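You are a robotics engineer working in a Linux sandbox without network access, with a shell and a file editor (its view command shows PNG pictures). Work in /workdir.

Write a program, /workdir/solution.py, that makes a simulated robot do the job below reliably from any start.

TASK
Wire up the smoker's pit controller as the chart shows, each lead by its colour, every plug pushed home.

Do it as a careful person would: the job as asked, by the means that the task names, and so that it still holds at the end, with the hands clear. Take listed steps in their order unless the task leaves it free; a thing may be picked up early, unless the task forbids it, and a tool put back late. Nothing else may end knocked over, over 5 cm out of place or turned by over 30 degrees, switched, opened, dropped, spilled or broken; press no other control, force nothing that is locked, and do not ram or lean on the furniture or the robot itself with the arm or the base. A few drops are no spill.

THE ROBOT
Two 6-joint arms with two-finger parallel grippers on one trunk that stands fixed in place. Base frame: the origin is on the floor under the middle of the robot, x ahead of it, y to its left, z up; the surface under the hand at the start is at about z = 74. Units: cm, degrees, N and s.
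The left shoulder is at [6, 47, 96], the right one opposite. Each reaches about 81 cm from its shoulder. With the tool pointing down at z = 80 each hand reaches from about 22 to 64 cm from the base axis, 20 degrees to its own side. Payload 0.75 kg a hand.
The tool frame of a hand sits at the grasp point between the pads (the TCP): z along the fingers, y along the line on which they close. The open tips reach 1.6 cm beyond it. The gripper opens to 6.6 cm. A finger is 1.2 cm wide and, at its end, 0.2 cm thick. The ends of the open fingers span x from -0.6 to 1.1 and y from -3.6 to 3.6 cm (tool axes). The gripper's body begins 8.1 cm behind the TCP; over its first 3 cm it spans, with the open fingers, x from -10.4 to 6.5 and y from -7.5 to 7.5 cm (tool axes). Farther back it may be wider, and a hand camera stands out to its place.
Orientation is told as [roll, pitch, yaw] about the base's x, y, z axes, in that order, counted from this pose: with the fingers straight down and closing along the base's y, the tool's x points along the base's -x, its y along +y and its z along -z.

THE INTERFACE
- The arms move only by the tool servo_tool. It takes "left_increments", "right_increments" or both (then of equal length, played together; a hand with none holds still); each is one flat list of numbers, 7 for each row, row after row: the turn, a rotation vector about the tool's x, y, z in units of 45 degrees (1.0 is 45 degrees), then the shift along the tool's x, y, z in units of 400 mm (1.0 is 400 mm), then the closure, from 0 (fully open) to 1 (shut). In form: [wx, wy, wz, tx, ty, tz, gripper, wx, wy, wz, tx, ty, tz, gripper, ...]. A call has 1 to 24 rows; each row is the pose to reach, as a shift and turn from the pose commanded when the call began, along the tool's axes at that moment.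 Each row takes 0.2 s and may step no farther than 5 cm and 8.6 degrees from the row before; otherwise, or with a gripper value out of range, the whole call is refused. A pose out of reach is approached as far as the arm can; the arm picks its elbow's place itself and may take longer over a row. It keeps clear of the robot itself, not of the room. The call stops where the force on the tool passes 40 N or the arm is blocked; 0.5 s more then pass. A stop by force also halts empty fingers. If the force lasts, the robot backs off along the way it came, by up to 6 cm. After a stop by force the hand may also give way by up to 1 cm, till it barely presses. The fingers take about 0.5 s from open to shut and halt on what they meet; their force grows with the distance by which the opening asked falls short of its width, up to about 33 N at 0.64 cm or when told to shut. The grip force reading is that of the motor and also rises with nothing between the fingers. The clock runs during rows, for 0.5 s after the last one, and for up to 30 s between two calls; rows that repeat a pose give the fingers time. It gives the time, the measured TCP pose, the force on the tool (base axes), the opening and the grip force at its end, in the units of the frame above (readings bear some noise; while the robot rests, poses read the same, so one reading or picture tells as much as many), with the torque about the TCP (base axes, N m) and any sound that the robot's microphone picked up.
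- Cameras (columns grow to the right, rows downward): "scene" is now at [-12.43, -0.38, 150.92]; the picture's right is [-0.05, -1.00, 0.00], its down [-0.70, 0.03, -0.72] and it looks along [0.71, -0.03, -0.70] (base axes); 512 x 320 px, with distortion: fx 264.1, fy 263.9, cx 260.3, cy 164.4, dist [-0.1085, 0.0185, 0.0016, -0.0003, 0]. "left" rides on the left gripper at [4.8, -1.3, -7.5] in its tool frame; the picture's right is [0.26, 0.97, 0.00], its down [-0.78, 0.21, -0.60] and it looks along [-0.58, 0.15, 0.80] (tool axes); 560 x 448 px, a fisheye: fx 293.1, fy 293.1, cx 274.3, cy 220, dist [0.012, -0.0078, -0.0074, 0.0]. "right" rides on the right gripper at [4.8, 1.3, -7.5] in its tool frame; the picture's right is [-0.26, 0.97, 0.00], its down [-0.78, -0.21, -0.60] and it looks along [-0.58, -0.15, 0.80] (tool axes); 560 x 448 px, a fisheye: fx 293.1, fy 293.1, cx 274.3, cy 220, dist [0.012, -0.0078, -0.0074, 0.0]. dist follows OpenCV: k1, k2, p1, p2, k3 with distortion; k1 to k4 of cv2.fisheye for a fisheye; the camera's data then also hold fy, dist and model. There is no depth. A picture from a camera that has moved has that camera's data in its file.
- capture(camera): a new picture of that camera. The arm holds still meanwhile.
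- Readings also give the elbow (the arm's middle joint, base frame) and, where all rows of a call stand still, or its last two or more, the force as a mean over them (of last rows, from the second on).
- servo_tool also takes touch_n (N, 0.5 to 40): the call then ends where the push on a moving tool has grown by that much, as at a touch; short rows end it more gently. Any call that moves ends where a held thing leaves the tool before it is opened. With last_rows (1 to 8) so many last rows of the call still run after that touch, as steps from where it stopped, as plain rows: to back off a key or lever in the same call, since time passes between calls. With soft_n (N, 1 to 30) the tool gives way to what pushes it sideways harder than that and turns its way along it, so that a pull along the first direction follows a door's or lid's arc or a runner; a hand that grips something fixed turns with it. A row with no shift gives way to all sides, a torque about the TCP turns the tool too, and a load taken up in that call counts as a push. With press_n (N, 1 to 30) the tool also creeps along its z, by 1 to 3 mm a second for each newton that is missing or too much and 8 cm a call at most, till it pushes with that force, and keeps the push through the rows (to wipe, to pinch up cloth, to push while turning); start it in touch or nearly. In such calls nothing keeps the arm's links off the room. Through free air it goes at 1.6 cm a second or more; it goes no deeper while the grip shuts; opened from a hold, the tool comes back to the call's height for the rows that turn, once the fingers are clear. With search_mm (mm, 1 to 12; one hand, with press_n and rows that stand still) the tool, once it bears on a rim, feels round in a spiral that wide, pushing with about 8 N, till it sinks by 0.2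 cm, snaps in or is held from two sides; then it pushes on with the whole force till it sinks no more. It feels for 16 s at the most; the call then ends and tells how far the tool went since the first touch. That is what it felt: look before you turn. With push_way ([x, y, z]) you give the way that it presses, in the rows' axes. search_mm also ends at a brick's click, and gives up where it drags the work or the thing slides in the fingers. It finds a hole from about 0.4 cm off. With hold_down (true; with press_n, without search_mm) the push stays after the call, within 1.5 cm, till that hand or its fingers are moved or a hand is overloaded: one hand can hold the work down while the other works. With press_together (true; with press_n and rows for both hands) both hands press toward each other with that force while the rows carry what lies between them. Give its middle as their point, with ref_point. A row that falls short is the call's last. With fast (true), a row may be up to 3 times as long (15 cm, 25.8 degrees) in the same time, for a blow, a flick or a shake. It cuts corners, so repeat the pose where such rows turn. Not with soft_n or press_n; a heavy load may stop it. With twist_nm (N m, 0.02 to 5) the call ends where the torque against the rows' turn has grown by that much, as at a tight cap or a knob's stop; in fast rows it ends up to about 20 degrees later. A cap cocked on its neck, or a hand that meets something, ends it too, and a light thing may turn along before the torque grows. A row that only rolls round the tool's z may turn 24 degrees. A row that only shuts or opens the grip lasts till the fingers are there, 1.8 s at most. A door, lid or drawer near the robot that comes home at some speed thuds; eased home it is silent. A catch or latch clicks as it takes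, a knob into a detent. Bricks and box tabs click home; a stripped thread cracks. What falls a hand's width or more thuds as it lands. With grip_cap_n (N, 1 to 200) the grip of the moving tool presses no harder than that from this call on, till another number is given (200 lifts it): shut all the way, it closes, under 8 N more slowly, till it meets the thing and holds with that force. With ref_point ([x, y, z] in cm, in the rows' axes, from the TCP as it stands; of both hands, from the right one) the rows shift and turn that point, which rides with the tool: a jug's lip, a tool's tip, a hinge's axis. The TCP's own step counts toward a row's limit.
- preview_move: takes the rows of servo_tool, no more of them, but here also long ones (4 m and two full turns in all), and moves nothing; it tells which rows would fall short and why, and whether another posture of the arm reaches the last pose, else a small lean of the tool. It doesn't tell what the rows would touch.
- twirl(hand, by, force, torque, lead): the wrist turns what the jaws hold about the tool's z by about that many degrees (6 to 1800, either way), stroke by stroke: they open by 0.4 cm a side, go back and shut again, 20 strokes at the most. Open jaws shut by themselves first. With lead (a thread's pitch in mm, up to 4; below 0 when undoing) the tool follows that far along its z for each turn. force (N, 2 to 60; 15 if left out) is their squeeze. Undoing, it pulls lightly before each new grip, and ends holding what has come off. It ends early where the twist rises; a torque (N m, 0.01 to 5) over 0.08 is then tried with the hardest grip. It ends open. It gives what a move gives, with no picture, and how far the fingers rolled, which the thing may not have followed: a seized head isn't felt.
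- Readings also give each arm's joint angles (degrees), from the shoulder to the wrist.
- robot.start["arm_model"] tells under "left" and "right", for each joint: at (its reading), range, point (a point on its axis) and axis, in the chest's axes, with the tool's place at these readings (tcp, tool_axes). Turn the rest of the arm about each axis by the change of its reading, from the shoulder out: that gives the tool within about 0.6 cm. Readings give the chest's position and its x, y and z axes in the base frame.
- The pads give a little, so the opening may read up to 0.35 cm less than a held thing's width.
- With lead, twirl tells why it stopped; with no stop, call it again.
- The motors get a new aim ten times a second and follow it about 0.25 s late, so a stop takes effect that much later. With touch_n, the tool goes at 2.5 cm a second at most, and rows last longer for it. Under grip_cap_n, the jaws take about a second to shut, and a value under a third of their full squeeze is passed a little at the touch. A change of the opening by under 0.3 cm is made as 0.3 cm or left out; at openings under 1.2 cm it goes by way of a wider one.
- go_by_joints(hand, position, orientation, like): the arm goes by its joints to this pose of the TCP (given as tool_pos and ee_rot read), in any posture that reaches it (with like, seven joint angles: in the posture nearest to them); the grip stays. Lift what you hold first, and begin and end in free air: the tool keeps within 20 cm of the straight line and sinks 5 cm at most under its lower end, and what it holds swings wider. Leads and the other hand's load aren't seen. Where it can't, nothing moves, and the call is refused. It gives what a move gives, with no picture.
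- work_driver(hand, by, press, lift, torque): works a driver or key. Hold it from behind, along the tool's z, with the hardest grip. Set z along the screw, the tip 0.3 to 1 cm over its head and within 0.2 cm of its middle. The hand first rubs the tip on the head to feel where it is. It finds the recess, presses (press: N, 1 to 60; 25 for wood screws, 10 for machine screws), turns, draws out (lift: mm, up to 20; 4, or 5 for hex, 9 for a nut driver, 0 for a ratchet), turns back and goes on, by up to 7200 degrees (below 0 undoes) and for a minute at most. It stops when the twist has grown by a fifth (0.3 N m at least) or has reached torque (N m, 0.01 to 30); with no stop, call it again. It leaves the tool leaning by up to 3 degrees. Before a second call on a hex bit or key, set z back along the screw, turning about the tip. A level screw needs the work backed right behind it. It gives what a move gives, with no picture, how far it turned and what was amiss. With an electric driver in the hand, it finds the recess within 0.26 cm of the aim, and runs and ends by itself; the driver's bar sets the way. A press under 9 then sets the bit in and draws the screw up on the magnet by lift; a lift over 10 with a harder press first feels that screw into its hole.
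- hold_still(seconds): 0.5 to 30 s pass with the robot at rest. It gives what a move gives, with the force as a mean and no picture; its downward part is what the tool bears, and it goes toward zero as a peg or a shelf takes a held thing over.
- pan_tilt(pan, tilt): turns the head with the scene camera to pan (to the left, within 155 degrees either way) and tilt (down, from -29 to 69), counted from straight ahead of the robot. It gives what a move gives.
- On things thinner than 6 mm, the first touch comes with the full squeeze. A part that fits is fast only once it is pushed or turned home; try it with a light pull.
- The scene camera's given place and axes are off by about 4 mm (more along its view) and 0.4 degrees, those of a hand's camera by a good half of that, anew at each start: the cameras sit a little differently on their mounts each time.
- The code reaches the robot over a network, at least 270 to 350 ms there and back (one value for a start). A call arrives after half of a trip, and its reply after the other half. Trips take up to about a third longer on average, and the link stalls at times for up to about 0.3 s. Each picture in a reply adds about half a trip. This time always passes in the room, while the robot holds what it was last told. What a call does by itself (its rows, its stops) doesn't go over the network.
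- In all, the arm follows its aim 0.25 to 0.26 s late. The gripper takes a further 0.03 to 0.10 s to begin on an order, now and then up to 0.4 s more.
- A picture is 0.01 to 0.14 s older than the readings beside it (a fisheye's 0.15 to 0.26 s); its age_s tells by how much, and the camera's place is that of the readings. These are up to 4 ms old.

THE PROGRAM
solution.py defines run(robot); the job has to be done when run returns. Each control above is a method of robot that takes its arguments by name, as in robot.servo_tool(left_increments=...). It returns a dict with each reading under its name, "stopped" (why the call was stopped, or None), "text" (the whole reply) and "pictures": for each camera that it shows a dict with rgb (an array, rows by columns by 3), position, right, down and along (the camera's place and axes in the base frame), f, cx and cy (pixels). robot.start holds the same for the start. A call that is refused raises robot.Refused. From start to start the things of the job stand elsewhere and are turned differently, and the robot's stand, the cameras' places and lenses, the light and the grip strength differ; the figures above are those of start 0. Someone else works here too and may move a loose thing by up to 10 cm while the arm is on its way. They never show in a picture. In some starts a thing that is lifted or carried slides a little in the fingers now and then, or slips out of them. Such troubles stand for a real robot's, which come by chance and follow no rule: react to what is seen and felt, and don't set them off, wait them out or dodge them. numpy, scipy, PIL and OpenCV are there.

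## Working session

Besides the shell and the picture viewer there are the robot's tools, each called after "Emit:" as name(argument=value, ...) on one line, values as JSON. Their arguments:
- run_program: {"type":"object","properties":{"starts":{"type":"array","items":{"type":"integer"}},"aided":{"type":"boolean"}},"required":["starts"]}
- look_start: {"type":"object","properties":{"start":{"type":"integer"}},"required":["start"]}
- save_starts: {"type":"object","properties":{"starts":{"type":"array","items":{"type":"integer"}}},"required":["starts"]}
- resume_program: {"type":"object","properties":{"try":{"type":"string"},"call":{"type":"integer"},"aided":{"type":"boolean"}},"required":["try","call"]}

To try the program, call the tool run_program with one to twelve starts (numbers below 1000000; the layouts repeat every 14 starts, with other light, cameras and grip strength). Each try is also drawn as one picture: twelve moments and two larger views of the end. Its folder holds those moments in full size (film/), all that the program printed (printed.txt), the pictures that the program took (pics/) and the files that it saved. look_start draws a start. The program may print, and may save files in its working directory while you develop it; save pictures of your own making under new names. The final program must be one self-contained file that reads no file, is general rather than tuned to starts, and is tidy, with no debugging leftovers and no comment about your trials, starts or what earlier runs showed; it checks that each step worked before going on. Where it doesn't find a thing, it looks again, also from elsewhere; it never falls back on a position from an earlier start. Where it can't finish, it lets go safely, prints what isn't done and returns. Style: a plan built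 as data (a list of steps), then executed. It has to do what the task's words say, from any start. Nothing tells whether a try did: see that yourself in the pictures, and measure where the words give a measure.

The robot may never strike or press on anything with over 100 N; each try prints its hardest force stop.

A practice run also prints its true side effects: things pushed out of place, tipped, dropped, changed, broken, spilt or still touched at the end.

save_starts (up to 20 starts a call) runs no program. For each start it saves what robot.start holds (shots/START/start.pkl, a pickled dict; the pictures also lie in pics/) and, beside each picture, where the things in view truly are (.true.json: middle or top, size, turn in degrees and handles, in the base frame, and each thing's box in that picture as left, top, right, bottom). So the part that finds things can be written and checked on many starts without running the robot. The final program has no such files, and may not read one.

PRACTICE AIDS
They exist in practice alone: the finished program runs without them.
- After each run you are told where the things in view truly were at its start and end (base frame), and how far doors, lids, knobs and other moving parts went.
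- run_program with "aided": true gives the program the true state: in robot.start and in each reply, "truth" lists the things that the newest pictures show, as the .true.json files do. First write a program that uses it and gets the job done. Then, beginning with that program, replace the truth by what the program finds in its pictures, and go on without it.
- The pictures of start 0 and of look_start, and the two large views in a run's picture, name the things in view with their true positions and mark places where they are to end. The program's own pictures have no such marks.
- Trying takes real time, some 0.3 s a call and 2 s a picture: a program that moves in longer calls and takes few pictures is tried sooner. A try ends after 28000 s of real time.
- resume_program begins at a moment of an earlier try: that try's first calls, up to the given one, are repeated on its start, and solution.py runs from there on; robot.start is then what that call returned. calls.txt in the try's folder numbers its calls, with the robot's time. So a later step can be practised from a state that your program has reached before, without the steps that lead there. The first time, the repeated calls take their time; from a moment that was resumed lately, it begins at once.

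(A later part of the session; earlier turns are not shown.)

```bash
cd /workdir && cat src/30_plug.py
```

```text
# ---------------------------------------------------------------- plugs in pictures

# Tints are log(red / green) and log(green / blue). A lead's channel rises from 0 to 1 between
# the two shares given of the way from the table's tint to the lead's.
WOOD_TINT = np.array([0.25, 0.28])
LEAD_TINTS = {
    "red": ((1.06, 0.12), 0.15, 0.9),
    "yellow": ((0.2, 1.1), 0.35, 0.95),
    "green": ((-0.64, 0.55), 0.2, 0.9),
    "blue": ((-0.43, -0.53), 0.35, 0.9),
    "black": ((0.04, 0.01), 0.25, 0.85),
}
CELL = 0.15
PLUG_SCORE, CLEAR_SCORE = 0.36, 0.5


def rounded_box(length, width, height, radius):
    ways = np.array([[a, b, c] for a in (0, 1) for b in (0, 1) for c in (0, 1) if a + b + c], float)
    corner = np.array([length, width, height]) / 2 - radius + radius * unit(ways)
    return np.vstack([corner * [a, b, c] for a in (-1, 1) for b in (-1, 1) for c in (-1, 1)])


@functools.cache
def plug_parts(colour):
    """The body, the boot and the first bit of cord of a plug, as convex solids."""
    ring = np.radians(np.arange(0, 360, 22.5))
    boot = [[x, radius * np.cos(a), radius * np.sin(a)] for a in ring
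            for x, radius in ((-BODY_LENGTH / 2, 0.47), (-BODY_LENGTH / 2 - BOOT_LENGTH, 0.32))]
    cord = [[x, 0.23 * np.cos(a), 0.23 * np.sin(a)] for a in ring for x in (-2.1, -3.2)]
    return rounded_box(BODY_LENGTH, BODY_WIDTH[colour], BODY_HEIGHT, BODY_ROUNDING), np.array(boot), np.array(cord)


def plug_outline(view, colour, seen):
    """The silhouette of a plug that has the pose `seen` in the camera's frame."""
    outline = Outline()
    parts = plug_parts(colour)
    towards = unit(seen[:3, 3])
    across = unit(np.cross(towards, [0, 1, 0]))
    axes = np.column_stack([across, np.cross(towards, across), towards])

    def flat(points):
        local = carry(seen, points) @ axes
        return (view.focal[0] * local[:, :2] / local[:, 2:]).astype(np.float32)

    rims = [cv2.convexHull(flat(part)) for part in parts]
    for index, part in enumerate(parts[:2]):
        first, corners = len(outline.rows), flat(part)
        ring = cv2.convexHull(corners, returnPoints=False)[:, 0]
        for a, b in zip(ring, np.roll(ring, -1)):
            count = int(np.linalg.norm(corners[a] - corners[b]) / 2.5 + 0.3)
            if count:
                normal = unit(np.cross(part[b] - part[a], part[a] - inverse(seen)[:3, 3]))
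                outline.line(part[a], part[b], normal * np.sign(normal @ (part.mean(0) - part[a])), count, 0, 0.6)
        if len(outline.rows) > first:
            free = [all(cv2.pointPolygonTest(rim, tuple(map(float, point)), True) < -1.5
                        for other, rim in enumerate(rims) if other != index)
                    for point in flat(outline.rows[first:, :3])]
            outline.rows = np.vstack([outline.rows[:first], outline.rows[first:][free]])
    return outline.rows


def colour_channels(view):
    """For each lead a channel that is about 1 on that lead and about 0 on the table and on the other leads."""
    logs = np.log(view.rgb + 12)
    tint = logs[..., :2] - logs[..., 1:]
    level, (red, green, blue) = view.rgb.max(-1), np.moveaxis(view.rgb, -1, 0)
    grid = np.arange(-20, -2, 0.5), np.arange(-12, 12, 0.5) + view.camera[1, 3]
    samples, shown = top_view(view, np.dstack([tint, level]), *grid, TABLE)
    wood = np.median(samples[shown], 0) if shown.sum() > 50 else np.r_[WOOD_TINT, 160]
    tint = tint - np.clip(wood[:2], WOOD_TINT - 0.1, WOOD_TINT + 0.1)
    channels = {}
    for colour, (lead, low, high) in LEAD_TINTS.items():
        way = lead - WOOD_TINT
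        along, aside = tint @ way / (way @ way), np.abs(tint @ unit(way[::-1] * [-1, 1]))
        channel = np.clip((along - low) / (high - low), 0, 1) * np.clip(2.5 - aside / (0.1 + 0.12 * way @ way), 0, 1)
        if colour == "black":
            channel *= np.clip(4 - 1.8 * along, 0, 1) * np.clip(2.6 - 2.6 * level / max(wood[2], 120), 0, 1)
        if colour == "yellow":      # It turns pale in strong light.
            channel = np.maximum(channel, np.clip((green - blue - np.abs(red - green) - 35) / 40, 0, 1))
        channels[colour] = channel.astype(np.float32)
    return channels


def fit_plug(views, colour, expected, spread, reaches, hidden=None):
    """Fits a plug near the pose `expected`; `spread` is the doubt about that pose, along and about the plug's axes."""
    def sight(view):
        seen = inverse(view.camera) @ expected
        return Sight(view, 2.2 * view.colours[colour][None], lambda at: plug_outline(view, colour, at),
                     lambda six: seen @ motion(six), hidden)

    fit = Fit([sight(view) for view in views], np.diag(np.square(spread)), reaches, swell=0.5)
    return expected @ motion(fit.values), fit


def lying(x, y, yaw):
    return pose([x, y, LYING_HEIGHT], angles(yaw=yaw))


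def plug_pattern(colour, plug, eye, size):
    """Weights that add up to 1 on a plug's shape, as seen from `eye` and laid on the table, and to -1 around it."""
    shape = np.zeros((size, size), np.uint8)
    for part in plug_parts(colour):
        points = carry(plug, part)
        flat = eye + (points - eye) * (eye[2] - LYING_HEIGHT) / (eye[2] - points[:, 2:])
        cells = 16 * ((flat[:, 1::-1] - plug[1::-1, 3]) / CELL + size // 2)
        cv2.fillConvexPoly(shape, cv2.convexHull(np.round(cells).astype(np.int32)), 1, shift=4)
    around = cv2.dilate(shape, cv2.getStructuringElement(cv2.MORPH_ELLIPSE, (9, 9))) - shape
    return (shape / shape.sum() - around / around.sum()).astype(np.float32)


def find_plugs(view, colour, least_in_view=0.96):
    """The plugs of this colour, taken as lying flat on the table: (score, pose), the clearest first."""
    eye = view.camera[:3, 3]
    reach = 4 + 1.3 * (eye[2] - TABLE)
    xs = np.arange(max(eye[0] - reach, -36), min(eye[0] + 1.5 * reach, -0.6), CELL)
    ys = np.arange(max(eye[1] - reach, -64), min(eye[1] + reach, 64), CELL)
    lead, shown = top_view(view, view.colours[colour], xs, ys, LYING_HEIGHT)
    size, slack = 51, 7
    rim = size // 2 + slack
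    lead, shown = np.pad(lead * shown, rim), np.pad(shown, rim)
    thick = cv2.GaussianBlur(lead, (0, 0), 0.45 / CELL)
    peaks = np.argwhere((thick > 0.42) & (thick == ndimage.maximum_filter(thick, int(2 / CELL))))
    found = []
    for row, column in sorted(peaks, key=lambda peak: -thick[tuple(peak)])[:8]:
        window = np.s_[row - rim:row + rim + 1, column - rim:column + rim + 1]
        x, y = xs[0] + (row - rim) * CELL, ys[0] + (column - rim) * CELL
        best = (0, None, 0)
        for yaw in range(-180, 180, 12):
            pattern = plug_pattern(colour, lying(x, y, yaw), eye, size)
            scores = cv2.matchTemplate(lead[window], pattern, cv2.TM_CCORR)
            i, j = np.unravel_index(np.argmax(scores), scores.shape)
            if scores[i, j] > best[0]:
                either_way = (pattern > 0) | (pattern[::-1, ::-1] > 0)
                in_view = shown[window][i:i + size, j:j + size][either_way].mean()
                best = (scores[i, j], lying(x + (i - slack) * CELL, y + (j - slack) * CELL, yaw), in_view)
        if best[0] > PLUG_SCORE and best[2] > least_in_view:
            found.append(best[:2])
    return distinct(found)


def distinct(found):
    """Keeps the clearest of the finds that lie at the same place."""
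    kept = []
    for score, plug in sorted(found, key=lambda find: -find[0]):
        if all(distance(plug, other) > 1.6 for _, other in kept):
            kept.append((score, plug))
    return kept


def measure_plug(views, colour, rough):
    """The pose of a plug on the table from close views. Its cord may hold it on its nose or on an edge.

    `rough` is its pose as found in the first view, taken as lying flat. Also gives the share of its outline that fits.
    """
    flat, best = fit_plug(views, colour, rough, [0.4, 0.4, 0.05, 1, 1, 6], (10, 6, 4, 2))
    plug, flat_score = lying(*flat[:2, 3], heading(flat)), 2 * len(best.matched) - best.expected
    if best.share > 0.88:
        return plug, best.share
    eye, score = views[0].camera[:3, 3], flat_score + 0.12 * best.expected
    for height, nose_down in ((0.2, 0), (0.7, 12), (1.3, 28), (2.0, 45), (2.6, 15)):
        middle = rough[:3, 3] + (eye - rough[:3, 3]) * height / (eye[2] - LYING_HEIGHT)
        for roll, turn in ((0, 0), (45, 0), (0, 40), (0, -40), (0, 180)):
            guess = pose(middle, angles(roll, nose_down, heading(rough) + turn))
            other, fit = fit_plug(views, colour, guess, [0.6, 0.5, 0.5, 20, 12, 20], (14, 9, 6, 4, 2))
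            if 2 * len(fit.matched) - fit.expected > score and other[2, 3] > LYING_HEIGHT - 0.3:
                plug, best, score = other, fit, 2 * len(fit.matched) - fit.expected
    return plug, best.share
```

```bash
cd /workdir && cat src/40_hand.py src/50_scene.py
```

```text
# ---------------------------------------------------------------- the arms

JOINTS = [0, 1, 3, 4, 5, 6]
STIFFNESS = np.array([3.1, 4.0, 7.0, 1.6, 2.5, 1.0])     # N m for a degree between command and joint
FULL_OPENING = 6.6


class Chain:
    """The kinematics of one arm, in the base frame."""

    def __init__(self, start, name):
        model = start["arm_model"][name]
        chest = pose(start["chest position"], squared_up(np.array(start["chest axes"], float).T))
        self.rest = np.array(model["at"])[JOINTS]
        self.mirror = np.array([1, 1, 1, 1, 1, 1] if name == "left" else [-1, 1, 1, -1, 1, -1])
        self.points = carry(chest, model["point"])[JOINTS]
        self.axes = unit(np.array(model["axis"])[JOINTS] @ chest[:3, :3].T)
        self.tool = chest @ pose(model["tcp"], squared_up(np.array(model["tool_axes"]).T))
        self.shoulder = self.points[1]
        self.wrist = carry(inverse(self.tool), self.points[4])
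        self.lengths = np.linalg.norm(self.points[[2, 4]] - self.points[[1, 2]], axis=1)
        self.zero = (self.mirror * self.rest)[:3] - self.arm_angles(self.points[4])

    def links(self, joints):
        moved = [np.eye(4)]
        for axis, point, turn in zip(self.axes, self.points, joints - self.rest):
            spin = rotation(axis * turn)
            moved.append(moved[-1] @ pose(point - spin @ point, spin))
        return moved

    def forward(self, joints):
        return self.links(joints)[-1] @ self.tool

    def jacobian(self, joints):
        links = self.links(joints)
        tool = links[-1] @ self.tool
        axes = np.array([link[:3, :3] @ axis for link, axis in zip(links, self.axes)])
        points = np.array([carry(link, point) for link, point in zip(links, self.points)])
        return tool, np.vstack([np.radians(np.cross(axes, tool[:3, 3] - points)).T, axes.T])

    def solve(self, goal, joints):
        joints = np.array(joints, float)
        for _ in range(30):
            tool, jacobian = self.jacobian(joints)
            error = shortfall(goal, tool)
            if np.abs(error).max() < 1e-3:
                break
            step = np.linalg.solve(jacobian.T @ jacobian + 1e-4 * np.eye(6), jacobian.T @ error)
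            joints += step * min(1, 15 / np.abs(step).max())
        return joints

    def reach(self, place, joints):
        """Turns the first three joints until the TCP is at this place."""
        joints = np.array(joints, float)
        for _ in range(6):
            tool, jacobian = self.jacobian(joints)
            slopes = jacobian[:3, :3]
            joints[:3] += np.linalg.solve(slopes.T @ slopes + 1e-3 * np.eye(3), slopes.T @ (place - tool[:3, 3]))
        return joints

    def line(self, first, last, shares):
        """Postures between two others, with the TCP on a straight line and the wrist's joints turning evenly."""
        a, b = self.forward(first)[:3, 3], self.forward(last)[:3, 3]
        return [self.reach(a + share * (b - a), first + share * (last - first)) for share in shares]

    def arm_angles(self, wrist):
        """The arm's bearing to the right, the upper arm's lean and the elbow's bend, for a place of the wrist."""
        way, (upper, lower) = wrist - self.shoulder, self.lengths
        span = min(np.linalg.norm(way), upper + lower - 1e-6)
        lean = np.arctan2(np.hypot(*way[:2]), way[2]) - np.arccos((span ** 2 + upper ** 2 - lower ** 2) / (2 * span * upper))
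        bend = np.arccos((span ** 2 - upper ** 2 - lower ** 2) / (2 * upper * lower))
        return np.degrees([-np.arctan2(way[1], way[0]), lean, bend])

    def posture(self, tool):
        """The joint angles for a tool pose, with the wrist bent the usual way."""
        arm = self.arm_angles(carry(tool, self.wrist))
        frame = angles(pitch=arm[1] + arm[2] - 90, yaw=-arm[0])
        (xz, yz, zz), (xx, xy) = tool[:3, 2] @ frame, frame[:, 0] @ tool[:3, :2]
        wrist = np.degrees([np.arctan2(-yz, -zz), np.arccos(np.clip(xz, -1, 1)), np.arctan2(-xy, -xx)])
        return self.mirror * np.r_[arm + self.zero, wrist]

    def stretch(self, tool):
        """How far the wrist is from the shoulder."""
        return np.linalg.norm(carry(tool, self.wrist) - self.shoulder)


class Hand:
    """An arm with its gripper and camera. All poses that it takes and gives are true poses in the board frame.

    Every picture of the board refines `state`: the board's place and yaw, and the offsets of the joint readings.
    """

    def __init__(self, robot, name):
        self.robot, self.name, self.side = robot, name, 1 if name == "left" else -1
        self.chain = Chain(robot.start, name)
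        self.joints, self.closure, self.sounds = self.chain.rest, 0.0, set()
        self.gripped = self.held = None     # a plug's pose in the tool's frame: as it was gripped, and as last seen
        self.read(robot.start)
        self.start_from_reading()
        self.given_mount = inverse(self.reading) @ View(robot.start["pictures"][name]).given
        self.mount = self.given_mount
        self.begin(np.zeros(4))

    def begin(self, board):
        """Starts afresh from a rough place and yaw of the board."""
        self.state, self.seen_at = np.r_[board, np.zeros(6)], self.joints
        self.doubt = np.diag(np.square([0.7, 0.7, 0.3, 1.0, 1.5, 1.5, 1.5, 3.0, 3.0, 3.0]))

    def read(self, reply):
        self.stopped = reply.get("stopped")
        self.sounds |= {sound for sound in ("snap", "pop") if sound in str(reply.get("heard"))}
        self.reading = pose(reply[self.name + "_tool_pos"], tool_axes(*reply[self.name + "_ee_rot"]))
        self.joints = self.chain.solve(self.reading, np.array(reply[self.name + "_joint angles"])[JOINTS])
        self.opening = reply[self.name + "_opening"]
        self.force = np.array(reply[self.name + "_force"], float)

    @staticmethod
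    def board_of(state):
        return pose(state[:3], angles(yaw=state[3]))

    def tool_of(self, state):
        return inverse(self.board_of(state)) @ self.chain.forward(self.joints + state[4:])

    @property
    def tool(self):
        return self.tool_of(self.state)

    @property
    def camera(self):
        return self.tool @ self.mount

    def placed(self, tool):
        """A pose of the board frame in the base frame."""
        return self.board_of(self.state) @ tool

    def from_base(self, place, **turn):
        """The tool's pose at a place in the base frame."""
        return inverse(self.board_of(self.state)) @ pose(place, tool_axes(**turn))

    def ease(self, tool):
        """1 for a pose that the arm takes easily, below 0 for one out of reach or awkward for the wrist."""
        stretch = self.chain.stretch(self.placed(tool))
        roll, bend, spin = np.abs(self.chain.posture(self.placed(tool))[3:])
        return min(1, (59.2 - stretch) / 3, (stretch - 20) / 3, (bend - 7) / 10, (120 - bend) / 10,
                   (130 - roll) / 30, (165 - spin) / 20)

    # moving

    def start_from_reading(self):
        """The joints are meant to be at `aim`. The pose commanded, `order`, leads them by `slack` and `trim`."""
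        self.order, self.aim, self.slack, self.trim = self.reading, self.joints, np.zeros(6), np.zeros(6)

    def order_for(self, joints):
        tool = self.chain.forward(joints + self.slack)
        return pose(tool[:3, 3] + self.trim[:3], rotation(self.trim[3:]) @ tool[:3, :3])

    def send(self, orders):
        """Plays commanded poses, one a row, or more rows where a step is too long for one."""
        path = []
        for last, order in zip([self.order] + orders, orders):
            step = difference(last, order)
            count = 1 + int(max(np.linalg.norm(step[:3]) / 4.8, np.linalg.norm(step[3:]) / 8))
            path += [last @ motion(step * (index + 1) / count) for index in range(count)]
        for first in range(0, len(path), 24):
            part = path[first:first + 24]
            steps = [difference(self.order, order) for order in part]
            rows = [np.r_[step[3:] / 45, step[:3] / 40, self.closure] for step in steps]
            self.read(self.robot.servo_tool(**{self.name + "_increments": np.ravel(rows).tolist()}))
            self.order = part[-1]
            if self.stopped:
                self.start_from_reading()
                return

    def follow(self, path):
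        """Goes through postures, one a row, leading the big joints by the band within which friction holds them."""
        orders = []
        for joints in path:
            play = np.array([0.15, 0.021 * self.chain.stretch(self.chain.forward(joints)), 0.45, 0, 0, 0])
            share = np.clip(np.abs(joints - self.aim) / 0.06 - 0.3, 0, 1)
            self.slack, self.aim = self.slack + share * (np.sign(joints - self.aim) * play - self.slack), joints
            orders.append(self.order_for(joints))
        self.send(orders + orders[-1:] * 2)
        if self.stopped:
            raise Trouble(f"the {self.name} arm was stopped: {self.stopped}")
        self.trim = np.clip(self.trim + 0.6 * shortfall(self.chain.forward(self.aim), self.reading), -2, 2)

    def posture(self, tool):
        """The true joint angles for a tool pose."""
        return self.chain.solve(self.placed(tool), self.chain.posture(self.placed(tool)))

    def move(self, *goals, speed=3.0):
        """Goes on straight lines through the tool poses given, at up to `speed` cm a row."""
        path, here = [], self.aim + self.state[4:]
        for goal in goals:
            there = self.posture(goal)
            tools = [self.chain.forward(joints) for joints in self.chain.line(here, there, np.linspace(0, 1, 7))]
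            steps = np.array([difference(a, b) for a, b in zip(tools, tools[1:])])
            count = 1 + int(max(6 * np.linalg.norm(steps[:, :3], axis=1).max() / speed,
                                6 * np.linalg.norm(steps[:, 3:], axis=1).max() / 5.5, np.abs(there - here).max() / 10))
            shares = np.arange(1, count + 1) / count
            if goal is goals[-1] and count > 1:
                shares = np.r_[shares[:-1], 1 - 0.3 / count, 1]
            path += self.chain.line(here, there, shares)
            here = there
        self.follow([joints - self.state[4:] for joints in path])

    def creep(self, *goals):
        """Goes slowly from pose to pose, and learns at each by how much the arm trails."""
        for goal in goals:
            self.move(goal, speed=0.6)

    def lean(self, point, forces):
        """Bears on what the tool touches at `point`, with one force for each row."""
        jacobian = self.chain.jacobian(self.joints)[1]
        lever = self.reading[:3, :3] @ point
        metres = (np.degrees(jacobian[:3]).T + np.cross(jacobian[3:].T, lever)) / 100
        turns = np.array(forces) @ angles(yaw=self.state[3]).T @ metres.T / STIFFNESS
        self.send([self.order_for(self.joints + turn) for turn in turns])
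        self.aim = self.joints

    def set_fingers(self, opening):
        self.closure = 1 - opening / FULL_OPENING
        self.send([self.order] * 3)

    # looking

    def picture(self):
        view = View(self.robot.capture(camera=self.name)["pictures"][self.name])
        self.reading = view.given @ inverse(self.given_mount)
        self.joints = self.chain.solve(self.reading, self.joints)
        view.hidden = finger_mask(view, self.mount, self.opening, (1, -1), 2)
        return view

    def fit_board(self, view, channels, reaches, start=None):
        sight = Sight(view, channels, lambda seen: BOARD_OUTLINE,
                      lambda change: inverse(self.tool_of(self.state + change) @ self.mount), None)
        return Fit([sight], self.doubt, reaches, start)

    def guesses(self, view, channels):
        """Changes of the state for which the plates of the board come to lie on white patches."""
        camera = self.camera
        size = view.focal[0] * PLATE / np.linalg.norm(SOCKETS - camera[:3, 3], axis=1).min()
        white = cv2.GaussianBlur(channels[0], (0, 0), 0.5 * size) - cv2.GaussianBlur(channels[0], (0, 0), 1.3 * size)
        plates = carry(inverse(camera), SOCKETS)
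        turns = np.mgrid[-13:13.1:0.65, -13:13.1:0.65, -14:14.1:2].reshape(3, -1).T
        uv = view.pixels(plates @ Rotation.from_rotvec(turns, degrees=True).as_matrix())
        scores = (ndimage.map_coordinates(white, [uv[..., 1], uv[..., 0]], order=1) * view.shows(uv)).sum(1)
        slopes = np.column_stack([difference(camera, self.tool_of(self.state + 0.01 * e) @ self.mount) / 0.01
                                  for e in np.eye(10)])
        gain = self.doubt @ slopes.T @ np.linalg.inv(slopes @ self.doubt @ slopes.T + 0.01 * np.eye(6))
        for _ in range(8):
            best = turns[np.argmax(scores)]
            scores[(np.abs(turns - best) < [2, 2, 5]).all(1)] = -np.inf
            yield gain @ np.r_[0, 0, 0, best]

    def look(self, search=False):
        """Takes a picture and refines the state by it. `view.located` tells whether the board was made out."""
        view = self.picture()
        drift = min(0.25, 0.04 + 0.02 * np.abs(self.joints - self.seen_at).max())
        self.doubt = self.doubt + np.diag(np.square([0.01, 0.01, 0.01, 0.01] + [0.5 * drift] * 3 + [drift] * 3))
        self.seen_at = self.joints
        channels = board_channels(view)
        if search:
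            fit = max((self.fit_board(view, channels, (14, 9, 6, 4, 2), start) for start in self.guesses(view, channels)),
                      key=lambda fit: np.sum(fit.matched[:, 9] < 2) + 0.3 * len(fit.matched))
        else:
            fit = self.fit_board(view, channels, (7, 4, 2))
            if fit.share < 0.6:
                wider = self.fit_board(view, channels, (14, 9, 6, 4, 2))
                fit = wider if len(wider.matched) > 1.25 * len(fit.matched) + 5 else fit
        view.board_fit = fit
        view.located = len(fit.matched) >= 25 and fit.share > (0.55 if search else 0.35)
        if view.located:
            self.state, self.doubt = self.state + fit.values, fit.covariance
        view.camera = self.camera
        return view

    def find_mount(self):
        """Finds from the edges of the open fingers how the camera sits on the gripper."""
        view = self.picture()
        view.hidden[:] = 0
        warmth = view.rgb[..., 0] - 0.55 * view.rgb[..., 2]
        channels = (warmth / np.median(warmth[40:130, 150:410]) / 0.3)[None]
        rows = finger_outline(self.opening)
        sight = Sight(view, channels, lambda seen: rows, lambda six: inverse(self.given_mount) @ motion(six), None)
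        fits = [Fit([sight], np.diag(np.square([0.2, 0.2, 0.2, 0.15, 0.15, 0.15])), (12, 8, 5, 3, 2), [x, y, 0, 0, 0, 0])
                for x, y in ((0, 0), (0.3, 0), (-0.3, 0), (0, 0.25), (0, -0.25))]
        fit = max(fits, key=lambda fit: fit.share)
        if fit.share > 0.6:
            self.mount = inverse(motion(fit.values)) @ self.given_mount
        return fit.share > 0.6


# ---------------------------------------------------------------- the head camera

def find_board(view):
    """The board's x, y and yaw in the base frame, by its row of white plates, or None."""
    step = 0.2
    xs, ys = np.arange(40, 68, step), np.arange(-56, 56, step)
    white = np.log(top_view(view, view.rgb.min(-1), xs, ys, SOCKET_HEIGHT)[0] + 40)
    white = cv2.GaussianBlur(white, (0, 0), 0.6 / step) - cv2.GaussianBlur(white, (0, 0), 1.6 / step)
    best = (0.0, None)
    for yaw in np.arange(-10, 10.1, 0.5):
        layers = np.array([np.roll(white, tuple(-np.round(socket[:2] / step).astype(int)), (0, 1))
                           for socket in SOCKETS @ angles(yaw=yaw).T])
        score = np.minimum(layers, 0.15).mean(0) * (np.abs(ys) < 20)
        row, column = np.unravel_index(np.argmax(score), score.shape)
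        if score[row, column] > best[0]:
            best = (score[row, column], np.array([xs[row], ys[column], SOCKET_HEIGHT, yaw]))
    return best[1] if best[0] > 0.05 else None
```

```bash
cd /workdir && cat src/55_grip.py; cat dev_hooks.py dev_job.py
```

```text
# ---------------------------------------------------------------- ways to hold a plug

# Outermost points of the gripper in the tool's frame, with room to spare.
GRIPPER = np.array([[x, y, -7.7] for x in (-10.8, -8, -5.5, -3) for y in (-2.5, 2.5)]
                   + [[x, y, -7.7] for x in (-3, 3) for y in (-7.9, -5, 5, 7.9)]
                   + [[6.9, y, -6.9] for y in (-3, 3)]
                   + [[-0.4 + 0.355 * (z - 1.6), y, z] for y in (-1.6, 1.6) for z in (1.3, -0.5, -2, -3.5, -5, -6.5)])
PITCHES = range(14, 43, 4)
HOVER = 4.5


def keeps_off_cases(tool):
    x, y, z = carry(tool, GRIPPER).T
    return not any(((x > 0) & (y > low - 0.5) & (y < high + 0.5) & (z < top)).any() for low, high, top in CASES)


@functools.cache
def grip_pose(pitch, turn=0, along=0.0, height=0.4):
    """The tool's pose in the frame of a lying plug: its fingers lean back by `pitch` and end `height` over the table."""
    axes = tool_axes(pitch=-pitch)
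    heel = np.array([-0.35, 0, height - BODY_HEIGHT / 2])
    return pose([along, 0, 0], angles(yaw=turn)) @ pose(heel - axes @ FINGER_HEEL, axes)


def tip_of(colour):
    return np.array([BODY_LENGTH / 2 + PIN_LENGTH[colour], 0, 0])


def before_socket(colour, socket, gap, offset=(0, 0)):
    """The pose of a plug whose tip is `gap` short of the socket's plate."""
    return pose([-gap, SOCKET_Y[socket] + offset[0], offset[1]] - tip_of(colour))


def in_socket(colour, socket):
    return before_socket(colour, socket, -PIN_LENGTH[colour])


def ease_of_picking(hand, tool):
    return min(hand.ease(tool), hand.ease(raised(tool, HOVER))) if keeps_off_cases(tool) else -9


def ease_of_plugging(hand, colour, socket, grip):
    home = in_socket(colour, socket) @ grip
    return min(hand.ease(home), hand.ease(before_socket(colour, socket, 4) @ grip)) if keeps_off_cases(home) else -9


def ways_into(hands, colour, socket):
    """The (ease, hand, pitch) with which a plug can be brought into this socket."""
    ways = [(ease_of_plugging(hand, colour, socket, grip_pose(pitch)), hand, pitch) for hand in hands for pitch in PITCHES]
    return [(ease - 0.02 * abs(pitch - 30), hand, pitch) for ease, hand, pitch in ways if ease > 0]


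def best_way(ways, plug):
    """Of the ways into a socket, the best one that can also pick this plug up, or None."""
    rated = [(ease_of_picking(way[1], plug @ grip_pose(way[2])), way) for way in ways]
    return max(((min(pick, 0.6) + min(way[0], 0.6) + 0.1 * (pick + way[0]), *way[1:]) for pick, way in rated if pick > 0),
               key=lambda way: way[0], default=None)

# ---- development hooks
import pickle, time as _time
np.set_printoptions(suppress=True, precision=2, linewidth=200)
DEV=dict(log=[],calls=[],truth={},n=0)
_f=open('dbg.txt','w')
def dbg(*a):
    print(*a,file=_f,flush=True)
class Spy:
    def __init__(s,r): s._r=r; s.calls=0; s.t=0
    def __getattr__(s,k):
        v=getattr(s._r,k)
        if k in('start','Refused'): return v
        def f(**kw):
            o=v(**kw); s.calls+=1; DEV['n']=s.calls
            if 'time' in o: s.t=o['time']; DEV['calls'].append((s.calls,k,kw,{a:b for a,b in o.items() if a not in('pictures','truth','arm_model')}))
            if 'truth' in o: DEV['truth']=o['truth']
            if k=='capture': DEV['pic']=o['pictures'][kw['camera']]
            extra=[l for l in o['text'].split('\n') if not l.startswith(('time:','left_','right_','chest','head pan','taken','left joints','right joints','stops so far'))]
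            if extra: dbg('   #%d'%s.calls,extra)
            return o
        return f
def tool_str(T):
    from scipy.spatial.transform import Rotation as Rot
    return '%s %s'%(T[:3,3].round(2),Rot.from_matrix(T[:3,:3]@np.diag([-1.,1,-1])).as_euler('xyz',degrees=True).round(1))
def plug_str(T):
    from scipy.spatial.transform import Rotation as Rot
    return '%s %s'%(T[:3,3].round(2),Rot.from_matrix(T[:3,:3]).as_euler('xyz',degrees=True).round(1))
def true_plugs(colour):
    T=DEV['truth']; T=T['things'] if isinstance(T,dict) else T
    return [t for t in T if t['name']==colour+' plug']
def snap(hand,tag,**kw):
    DEV['log'].append(dict(n=DEV['n'],tag=tag,pic=DEV['pic'],truth=DEV['truth'],hand=hand.name,mount=hand.mount,tool=hand.tool,opening=hand.opening,state=hand.state,doubt=hand.doubt,joints=hand.joints,**kw))
_look=Hand.look
def look(self,*a,**k):
    t0=self.tool; v=_look(self,*a,**k); f=v.board_fit
    dbg('  #%d look %s n=%d/%d plates=%d surprise=%.1f %s jump %s'%(DEV['n'],self.name,len(f.matched),f.expected,np.sum(f.matched[:,9]<2),f.surprise,'' if v.located else 'LOST',difference(t0,self.tool)))
    snap(self,'look'); return v
Hand.look=look
def dump(): pickle.dump(DEV['log'],open('log.pkl','wb')); pickle.dump(DEV['calls'],open('calls.pkl','wb'))

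NAMES=[s[0].__name__ for s in PLAN]
def true_near(hand,colour,P,r=4):
    if not DEV['truth']: return None
    B=hand.board_of(hand.state);p=carry(B,P[:3,3]);T=true_plugs(colour)
    if not T: return None
    t=min(T,key=lambda t:np.linalg.norm(t['centre']-p))
    return 'true %s %.0f tilt %s mine %s'%(t['centre'],wrapped(t['yaw']+90),t['tilt']-90,p.round(1).tolist())
def show(a):
    if isinstance(a,Hand): return a.name
    if isinstance(a,np.ndarray) and a.shape==(4,4): return plug_str(a)
    if isinstance(a,(list,tuple)): return '['+' '.join(show(x) for x in a[:4])+']' if len(a)<5 else '[..]'
    if isinstance(a,View): return 'view'
    if isinstance(a,float): return '%.2f'%a
    return str(a)
def trace(cls,name,args=True):
    f=getattr(cls,name); static=isinstance(cls.__dict__[name],staticmethod)
    def g(*a,**k):
        t0=_time.process_time()
        if args: dbg('#%d t=%.0f %s(%s)'%(DEV['n'],DEV['spy'].t,name,', '.join(show(x) for x in (a if static else a[1:]))))
        try: r=f(*a,**k)
        except Trouble as e: dbg('   !! %s: %s'%(name,e)); raise
        if r is not None and not isinstance(r,View): dbg('   -> %s %s'%(name,show(r)))
        return r
    setattr(cls,name,staticmethod(g) if static else g)
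for n in 'calibrate survey locate hover pick lay_down insert plug_in gap_at push_home way_to_shift let_go take_hold put_away withdraw draw_free check_wiring'.split():
    if hasattr(Job,n): trace(Job,n)
for n in 'free_spot watch_plug'.split(): trace(Job,n,False)
_fp=fit_plug
def fit_plug(view,colour,expected,spread,reaches,hidden=None):
    P,f=_fp(view,colour,expected,spread,reaches,hidden)
    dbg('     fit',colour,f.values,'%d/%d'%(len(f.matched),f.expected),plug_str(P),true_near(DEV['hand'],colour,P))
    DEV['log'][-1].setdefault('fits',[]).append((colour,P,expected))
    return P,f
_read=Hand.read
def read(self,reply):
    DEV['hand']=self;_read(self,reply);self.torque=np.array(reply[self.name+'_torque'])
Hand.read=read
_lean=Hand.lean
def lean(self,point,forces):
    _lean(self,point,forces);c,s=DEV['ins'];held=self.held
    dbg('     #%d lean'%DEV['n'],forces[-1][0],'F',self.force,'T',self.torque,'tip',carry(self.tool@held,tip_of(c))-[0,SOCKET_Y[s],0],self.sounds or '','STOP' if self.stopped else '')
Hand.lean=lean
def creep(self,*goals):
    for goal in goals:
        self.move(goal,speed=0.6);dbg('     #%d creep err'%DEV['n'],carry(self.tool,FINGER_HEEL)-carry(goal,FINGER_HEEL),'F',self.force,'T',self.torque,'trim',self.trim[:3])
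Hand.creep=creep
_pi=Job.plug_in
def plug_in(self,colour,socket):
    DEV['ins']=(colour,socket);return _pi(self,colour,socket)
Job.plug_in=plug_in
_sf=Hand.set_fingers
def set_fingers(self,o):
    _sf(self,o);dbg('     #%d fingers %.1f -> %.2f'%(DEV['n'],o,self.opening),'F',self.force,'q',self.joints.round())
Hand.set_fingers=set_fingers
PLAN=[(getattr(Job,n),*s[1:]) for n,s in zip(NAMES,PLAN)]
_run=run
def run(robot):
    robot=DEV['spy']=Spy(robot)
    try: _run(robot)
    finally:
        dump();dbg('END t=%.0f calls=%d cpu=%.0f'%(robot.t,robot.calls,_time.process_time()))
```

```bash
cd /workdir && cat src/60_job.py
```

```text
# ---------------------------------------------------------------- the job

STATIONS = (36, 20, 7, -7, -20, -36)
MAP_XS, MAP_YS = np.arange(-31, -0.6, 0.25), np.arange(-62, 62, 0.25)
# Where a plug's tip is aimed, one try after the other: towards the arm's own side, and upwards.
AIMS = [(0.08, 0.02), (0.16, 0.04), (0.08, 0.14), (0, 0), (0.08, -0.12), (0.25, 0.1), (-0.1, 0.08)]
# The pushes in N, each with the depth that the tip must have reached for it.
PUSHES = [(8, -1), (14, 0.12), (19, 0.3), (24, 0.4), (29, 0.4), (36, 0.4)]
HOME_GAP = 0.3
# Where along a plug and how high over the table it is gripped after a grip has failed.
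OTHER_GRIPS = [(0.0, 0.4), (0.4, 0.7), (-0.6, 0.7), (-1.4, 0.35)]
LEAD_REACH = 37


class Job:
    def __init__(self, robot):
        self.robot = robot
        self.hands = {name: Hand(robot, name) for name in ("left", "right")}
        self.parked, self.ready = set(), []
        self.board = None
        self.seated, self.handled = set(), []
        self.last_seen = {colour: [] for colour in CHART}
        self.leads = {colour: np.zeros((len(MAP_XS), len(MAP_YS)), bool) for colour in CHART}

    # getting about

    def travel(self, hand, *goals):
        """Takes a hand to the poses given by way of free air, with the other arm out of the way."""
        for other in self.hands.values():
            if other is not hand:
                self.park(other)
        self.parked.discard(hand)
        detour = [self.aloft(hand.tool), self.aloft(goals[0])] if np.abs(difference(hand.tool, goals[0])).max() > 5 else []
        hand.move(*detour, *goals)

    @staticmethod
    def aloft(tool):
        lowest = carry(tool, GRIPPER)
        over_cases = lowest[lowest[:, 0] + min(0, -8 - tool[0, 3]) > -1.5, 2]
        return pose([min(0, -8 - tool[0, 3]), 0, max(0, 5 - tool[2, 3], *(11 - over_cases))]) @ tool

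    def park(self, hand):
        if hand not in self.parked:
            hand.move(self.aloft(hand.tool), hand.from_base([30, 46 * hand.side, 96]), speed=4)
            self.parked.add(hand)

    # finding things

    def find_the_board(self):
        for hand in self.hands.values():
            hand.move(hand.from_base([30, 46 * hand.side, 96]), speed=4)
            self.parked.add(hand)
        for pan, tilt in ((0, 50), (0, 42), (10, 56), (-10, 46)):
            self.robot.pan_tilt(pan=pan, tilt=tilt)
            self.board = find_board(View(self.robot.capture(camera="scene")["pictures"]["scene"]))
            if self.board is not None:
                return
        raise Trouble("the board was not found")

    def calibrate(self, name):
        """Learns how the camera sits on the hand, and how far the arm's readings are off."""
        if self.board is None:
            raise Trouble(f"the {name} hand has no board to go by")
        hand = self.hands[name]
        hand.begin(self.board)
        for x, y, pitch in ((32, 36, 25), (34, 22, 25), (36, 44, 20)):
            self.travel(hand, hand.from_base([x, y * hand.side, 90], pitch=pitch))
            if hand.find_mount():
                break
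        for x, y, z in ((33, 12, 98), (35, 20, 94), (36, 6, 93), (32, 26, 97)):
            hand.begin(self.board)
            self.travel(hand, hand.from_base([x, y * hand.side, z]))
            view = hand.look(search=True)
            if view.located and all(self.look_at_board(hand, *spot) for spot in ((10, 10, 30), (16, -15, 20), (26, 0, 25))):
                for station in (36, 14):
                    view = self.survey(station * hand.side)
                    for colour in CHART:
                        self.last_seen[colour] += [plug for score, plug in find_plugs(view, colour) if score > CLEAR_SCORE]
                self.ready.append(hand)
                return
        raise Trouble(f"the {name} hand does not make out the board")

    def look_at_board(self, hand, y, yaw, pitch):
        hand.move(pose([-13, y * hand.side, 6], tool_axes(pitch=-pitch, yaw=yaw * hand.side)))
        return hand.look().located or hand.look(search=True).located

    def survey(self, y, x=32):
        """Looks down on the table from one station and notes where the leads lie."""
        hand = self.hands["left" if y > 0 else "right"]
        hand.closure = 0
        self.travel(hand, hand.from_base([x, y, 98]))
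        view = hand.look()
        for colour, cells in self.leads.items():
            lead, shown = top_view(view, view.colours[colour], MAP_XS, MAP_YS, TABLE + 0.25)
            shown &= np.abs(MAP_YS - view.camera[1, 3]) < 30
            cells[shown] = lead[shown] > 0.4
        return view

    def locate(self, colour, socket, mistaken):
        """The loose plug that suits this socket: the left plug for the left socket, so that the lead is not twisted."""
        free = [name for name in CHART[colour] if name not in self.seated]
        likely = np.mean([plug[1, 3] for plug in self.last_seen[colour]] or [SOCKET_Y[socket]]) + self.board[1]
        found = []
        for y in sorted(STATIONS, key=lambda y: abs(y - likely)):
            found = distinct(found + [(score, plug) for score, plug in find_plugs(self.survey(y), colour)
                                      if score > CLEAR_SCORE or all(distance(plug, other) > 2 for other in mistaken)])
            if sum(score > CLEAR_SCORE for score, _ in found) >= len(free):
                break
        if not found:
            raise Trouble(f"no loose {colour} plug is to be seen")
        plugs = sorted((plug for _, plug in found[:len(free)]), key=lambda plug: plug[1, 3])
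        plug = plugs.pop(-1 if SOCKET_Y[socket] == max(SOCKET_Y[name] for name in free) else 0)
        self.last_seen[colour] = plugs or [plug]
        return plug

    # handling a plug

    def hover(self, hand, colour, plug, grip):
        """Brings the shut fingers over a plug. Gives the plug as seen from there, or None if there is none."""
        hand.closure = 1
        self.travel(hand, raised(plug @ grip, HOVER))
        view = hand.look()
        seen = min((other for _, other in find_plugs(view, colour)), key=lambda other: distance(other, plug), default=None)
        if seen is None or distance(seen, plug) > 6:
            return None
        return self.measure_lying(view, colour, seen, (10, 6, 4, 2))

    @staticmethod
    def measure_lying(view, colour, plug, reaches):
        fitted, fit = fit_plug(view, colour, plug, [0.4, 0.4, 0.05, 1, 1, 6], reaches)
        return lying(*fitted[:2, 3], heading(fitted)) if fit.share > 0.3 else plug

    def pick(self, hand, colour, plug, grip):
        """Lifts the plug that the hand hovers over. The fingers open only just above it, so as to part other cords."""
        hand.move(raised(plug @ grip, 3.2), raised(plug @ grip, 2.4), speed=1)
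        plug = self.measure_lying(hand.look(), colour, plug, (7, 4, 2))
        hand.creep(raised(plug @ grip, 1.7), raised(plug @ grip, 1.15))
        hand.set_fingers(BODY_WIDTH[colour] + 1.1)
        hand.creep(raised(plug @ grip, 0.55), plug @ grip)
        held = inverse(hand.tool) @ plug
        hand.set_fingers(0)
        if hand.stopped or hand.opening < 0.4:
            raise Trouble(f"the fingers missed the {colour} plug")
        hand.held = hand.gripped = inverse(grip) @ motion(difference(inverse(grip), held) * [1, 0, 1, 0, 1, 0])

    @staticmethod
    def lift(hand, plug):
        hand.move(plug @ pose([-1.5, 0, 4]) @ inverse(plug) @ hand.tool, speed=1.5)

    @staticmethod
    def check_grip(hand, colour):
        if not -0.25 < hand.opening - BODY_WIDTH[colour] < 0.05:
            raise Trouble(f"the fingers do not hold the {colour} plug alone")

    def watch_plug(self, hand, colour):
        """Looks how the plug sits in the fingers, in which it may have slid."""
        view = hand.look()
        self.check_grip(hand, colour)
        near_finger = finger_mask(view, hand.mount, hand.opening, (-hand.side,), 1)
        expected = hand.tool @ hand.gripped
        firm, fit = fit_plug(view, colour, expected, [0.2, 0.05, 0.12, 0.5, 2, 0.7], (9, 6, 4, 2), near_finger)
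        loose, other = fit_plug(view, colour, expected, [0.6, 0.05, 0.4, 0.5, 10, 0.7], (20, 14, 9, 6, 4, 2), near_finger)
        if len(other.matched) > 1.2 * len(fit.matched) + 3:
            hand.held = hand.gripped = inverse(hand.tool) @ loose
        else:
            hand.held = inverse(hand.tool) @ firm

    def lay_down(self, hand, spot, grip):
        """Lays the plug on the table, coming along its heading so that the cord trails behind it."""
        self.travel(hand, spot @ pose([-5, 0, 3]) @ grip)
        hand.move(raised(spot, 1.2) @ grip, speed=1.5)
        hand.creep(raised(spot, 0.2) @ grip)
        self.let_go(hand)

    @staticmethod
    def let_go(hand):
        hand.set_fingers(max(hand.opening + 1.2, 2.4))
        hand.held = None
        hand.move(hand.tool @ pose([0, 0, -5]), speed=1.5)

    def free_spot(self, hand, colour, plug, grip, ways):
        """A place to lay the plug, clear of the other leads, from where it can be taken into its socket."""
        far = np.hypot(MAP_XS[:, None] - plug[0, 3], MAP_YS - plug[1, 3]) > 9
        others = np.any([cells & (far | (name != colour)) for name, cells in self.leads.items()], 0)
        room = cv2.distanceTransform((~others).astype(np.uint8), cv2.DIST_L2, 3) * 0.25
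        ends = [SOCKET_Y[name] for name in CHART[colour] if name in self.seated]
        best = (-np.inf, None)
        for x in np.arange(-23, -7, 1.5):
            for y in np.arange(-40, 40.1, 1.5):
                for yaw in (-30, 0, 30):
                    spot = lying(x, y, yaw)
                    cells = (carry(spot, np.outer([-2, -1, 0, 1, 2, 3], [1, 0, 0]))[:, :2] - [MAP_XS[0], MAP_YS[0]]) / 0.25
                    worth = min(room[tuple(cells.astype(int).T)].min(), 3) - 0.03 * distance(spot, plug)
                    if worth + 2.8 < best[0] or distance(spot, plug) < 4 or any(np.hypot(x, y - end) > LEAD_REACH for end in ends):
                        continue
                    if min(ease_of_picking(hand, spot @ grip), hand.ease(spot @ pose([-5, 0, 3]) @ grip)) > 0:
                        way = best_way(ways, spot)
                        if way and worth + 2 * way[0] > best[0]:
                            best = (worth + 2 * way[0], spot)
        return best[1]

    def way_to_shift(self, colour, plug, ways, *style):
        """The hand and grip with which a plug is best taken up, and the spot where it is then laid down."""
        options = [(ease_of_picking(hand, plug @ grip_pose(pitch, turn, *style)), hand, pitch, turn)
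                   for hand in self.ready for pitch in range(2, 43, 4) for turn in (0, 180)]
        options.sort(key=lambda option: 0.01 * abs(option[2] - 26) + option[3] / 180 - min(option[0], 0.7))
        for ease, hand, pitch, turn in options:
            if ease > 0:
                grip = grip_pose(pitch, turn, *style)
                spot = self.free_spot(hand, colour, plug, grip, ways)
                if spot is not None:
                    return hand, grip, spot
        raise Trouble(f"the {colour} plug is out of reach")

    def fetch(self, colour, socket, ways):
        """Takes up the plug for a socket. One that lies awkwardly is first laid elsewhere. Gives hand, grip and origin."""
        plug, mistaken, failures = None, [], 0
        for _ in range(10):
            plug = self.locate(colour, socket, mistaken) if plug is None else plug
            way = None if failures else best_way(ways, plug)
            if way:
                hand, grip, spot = way[1], grip_pose(way[2]), None
            else:
                hand, grip, spot = self.way_to_shift(colour, plug, ways, *OTHER_GRIPS[failures % len(OTHER_GRIPS)])
            expected, plug = plug, self.hover(hand, colour, plug, grip)
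            if plug is None:
                mistaken.append(expected)
                continue
            if ease_of_picking(hand, plug @ grip) < -0.2 or abs(wrapped(heading(plug) - heading(expected))) > 45:
                continue
            try:
                self.pick(hand, colour, plug, grip)
                if way:
                    self.check_grip(hand, colour)
                self.lift(hand, plug)
                if way:
                    return hand, grip, plug
                self.lay_down(hand, spot, grip)
                plug, failures = spot, 0
            except Trouble as trouble:
                print(f"{trouble}; trying again")
                self.let_go(hand)
                plug, failures = None, failures + 1
        raise Trouble(f"the {colour} plug could not be picked up")

    # plugging in

    def draw_free(self, hand, colour, socket, grip):
        """Draws a lead out to the side if it lies across a plugged one that is too far off to stay hooked with it."""
        if any(name in self.seated for name in CHART[colour]):
            return
        for other, ends in CHART.items():
            apart = sum(SOCKET_Y[name] for name in CHART[colour]) - sum(SOCKET_Y[name] for name in ends)
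            near = cv2.dilate(self.leads[other].astype(np.uint8), np.ones((11, 11), np.uint8))
            if self.seated.issuperset(ends) and apart * hand.side > 70 and (near & self.leads[colour]).sum() > 3:
                self.travel(hand, pose([-16, 30 * hand.side, 14]) @ grip)
                hand.move(pose([-16, 52 * hand.side, 14]) @ grip, speed=1.2)

    @staticmethod
    def depth(hand, colour):
        """How far the tip of the plug in the hand has gone into its socket."""
        return carry(hand.tool @ hand.held, tip_of(colour))[0]

    def push_home(self, hand, colour):
        """Pushes the plug harder and harder, wiggling it a little, until it snaps in. Then takes the load off."""
        middle, last = hand.held[:3, 3], 0
        sway = [(5 * np.sin(turn), 5 * np.cos(turn)) for turn in np.radians(np.arange(0, 360, 45))]
        for push, least_depth in PUSHES:
            if "snap" in hand.sounds or hand.stopped or self.depth(hand, colour) < least_depth:
                break
            ramp = [(force, 0, 0) for force in np.linspace(last, push, 4)[1:]]
            hand.lean(middle, ramp + [(push, *side) for side in sway] + [(push, 0, 0)] * 2)
            last = push
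        hand.lean(middle, [(0.5 * last, 0, 0)] * (not hand.stopped) + [(-2, 0, 0)] * 3)
        return "snap" in hand.sounds

    def withdraw(self, hand, colour):
        hand.move(pose([-1.5 - self.depth(hand, colour), 0, 0]) @ hand.tool, speed=0.6)

    def insert(self, hand, colour, socket):
        """Brings the plug up to the socket in small steps and pushes it home. After a miss it aims a little aside."""
        def tool(gap):
            return before_socket(colour, socket, gap, (outwards * hand.side, upwards)) @ inverse(hand.held)

        for outwards, upwards in AIMS:
            hand.move(tool(3.2), speed=1.5)
            for gaps in ((2.5,), (1.8, 1.25)):
                hand.creep(*map(tool, gaps))
                self.watch_plug(hand, colour)
                if ease_of_plugging(hand, colour, socket, inverse(hand.held)) < -0.5:
                    raise Trouble(f"the {colour} plug has turned in the fingers")
            hand.sounds.discard("snap")
            hand.creep(*map(tool, (0.9, 0.6, 0.35, 0.12, -0.25)))
            if self.push_home(hand, colour):
                return
            self.withdraw(hand, colour)
        raise Trouble(f"the {colour} plug does not go into {socket}")

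    def put_away(self, hand, colour, origin, grip, ways):
        """Lays down the plug after a mishap. One that is stuck in its socket is left there."""
        if hand.opening < 0.4 or self.depth(hand, colour) > 0.15:
            self.let_go(hand)
        else:
            spot = self.free_spot(hand, colour, origin, grip, ways)
            self.lay_down(hand, origin if spot is None else spot, grip)

    def gap_at(self, hand, colour, socket, grip):
        """How far a plug of this colour stands out of the socket, or None if none is seen there."""
        home = in_socket(colour, socket)
        hand.closure = 1 - (BODY_WIDTH[colour] + 1.2) / FULL_OPENING
        for shift in ([0, 0, -5], [0, 2 * hand.side, -8], [0, -2 * hand.side, -8]):
            self.travel(hand, home @ grip @ pose(shift))
            view = hand.look()
            plug, fit = max((fit_plug(view, colour, pose([-out, 0, 0]) @ home, spread, (9, 6, 4, 2)) for out, spread in
                             ((0, [0.4, 0.03, 0.03, 10, 1, 1]), (0.8, [0.4, 0.05, 0.06, 10, 2, 2]))),
                            key=lambda result: len(result[1].matched))
            if view.located and fit.share > 0.4 and fit.expected > 15:
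                return home[0, 3] - plug[0, 3]
        return None

    def take_hold(self, hand, colour, socket, grip, gap):
        """Grips a plug that stands out of its socket by `gap`."""
        tool = pose([-gap, 0, 0]) @ in_socket(colour, socket) @ grip
        hand.move(tool @ pose([0, 0, -4]), speed=1.5)
        hand.creep(*(tool @ pose([0, 0, -back]) for back in (3, 2, 1.2, 0.5, 0)))
        hand.set_fingers(0)
        hand.held = hand.gripped = inverse(grip)
        hand.sounds.discard("snap")

    def plug_in(self, colour, socket):
        """Sees to it that a plug of this colour is home in the socket."""
        ways = ways_into(self.ready, colour, socket)
        if not ways:
            raise Trouble(f"{socket} is out of reach")
        _, hand, pitch = max(ways, key=lambda way: way[0])
        grip = grip_pose(pitch)
        for tries_left in range(5, -1, -1):
            gap = self.gap_at(hand, colour, socket, grip) if socket in self.handled else None
            if gap is not None and gap < HOME_GAP:
                self.seated.add(socket)
                return
            self.seated.discard(socket)
            if not tries_left:
                raise Trouble(f"the {colour} lead could not be plugged into {socket}")
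            if gap is None:
                hand, grip, origin = self.fetch(colour, socket, ways)
            else:
                origin = lying(-12, SOCKET_Y[socket], 0)
                self.take_hold(hand, colour, socket, grip, gap)
            self.handled.append(socket)
            try:
                if gap is None:
                    self.draw_free(hand, colour, socket, grip)
                    self.travel(hand, before_socket(colour, socket, 4.5, (0, 1)) @ grip)
                    self.insert(hand, colour, socket)
                elif not self.push_home(hand, colour):
                    self.withdraw(hand, colour)
                    self.insert(hand, colour, socket)
                self.let_go(hand)
            except Trouble as trouble:
                print(f"{trouble}; trying again")
                self.put_away(hand, colour, origin, grip, ways)

    def check_wiring(self):
        """Goes over all sockets again, until a round finds nothing to mend."""
        for _ in range(3):
            count = len(self.handled)
            for colour, socket in sorted(WIRING, key=lambda pair: SOCKET_Y[pair[1]]):
                self.attempt(Job.plug_in, colour, socket)
            if len(self.handled) == count:
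                return

    def rest(self):
        for hand in self.hands.values():
            self.park(hand)

    def attempt(self, step, *details):
        """Runs a step. If it fails, the hands are left empty."""
        try:
            step(self, *details)
        except (Trouble, self.robot.Refused) as trouble:
            print(trouble)
            for hand in self.hands.values():
                if hand.held is not None:
                    with contextlib.suppress(Trouble, self.robot.Refused):
                        self.let_go(hand)


WIRING = [(colour, socket) for colour in ("blue", "red", "yellow", "green", "black") for socket in CHART[colour]]
PLAN = [
    (Job.find_the_board,),
    (Job.calibrate, "left"),
    (Job.calibrate, "right"),
    *[(Job.plug_in, colour, socket) for colour, socket in WIRING],
    (Job.check_wiring,),
    (Job.rest,),
]


def run(robot):
    job = Job(robot)
    for step, *details in PLAN:
        job.attempt(step, *details)
    for colour, socket in WIRING:
        if socket not in job.seated:
            print(f"Not done: no {colour} plug is home in {socket}")
```

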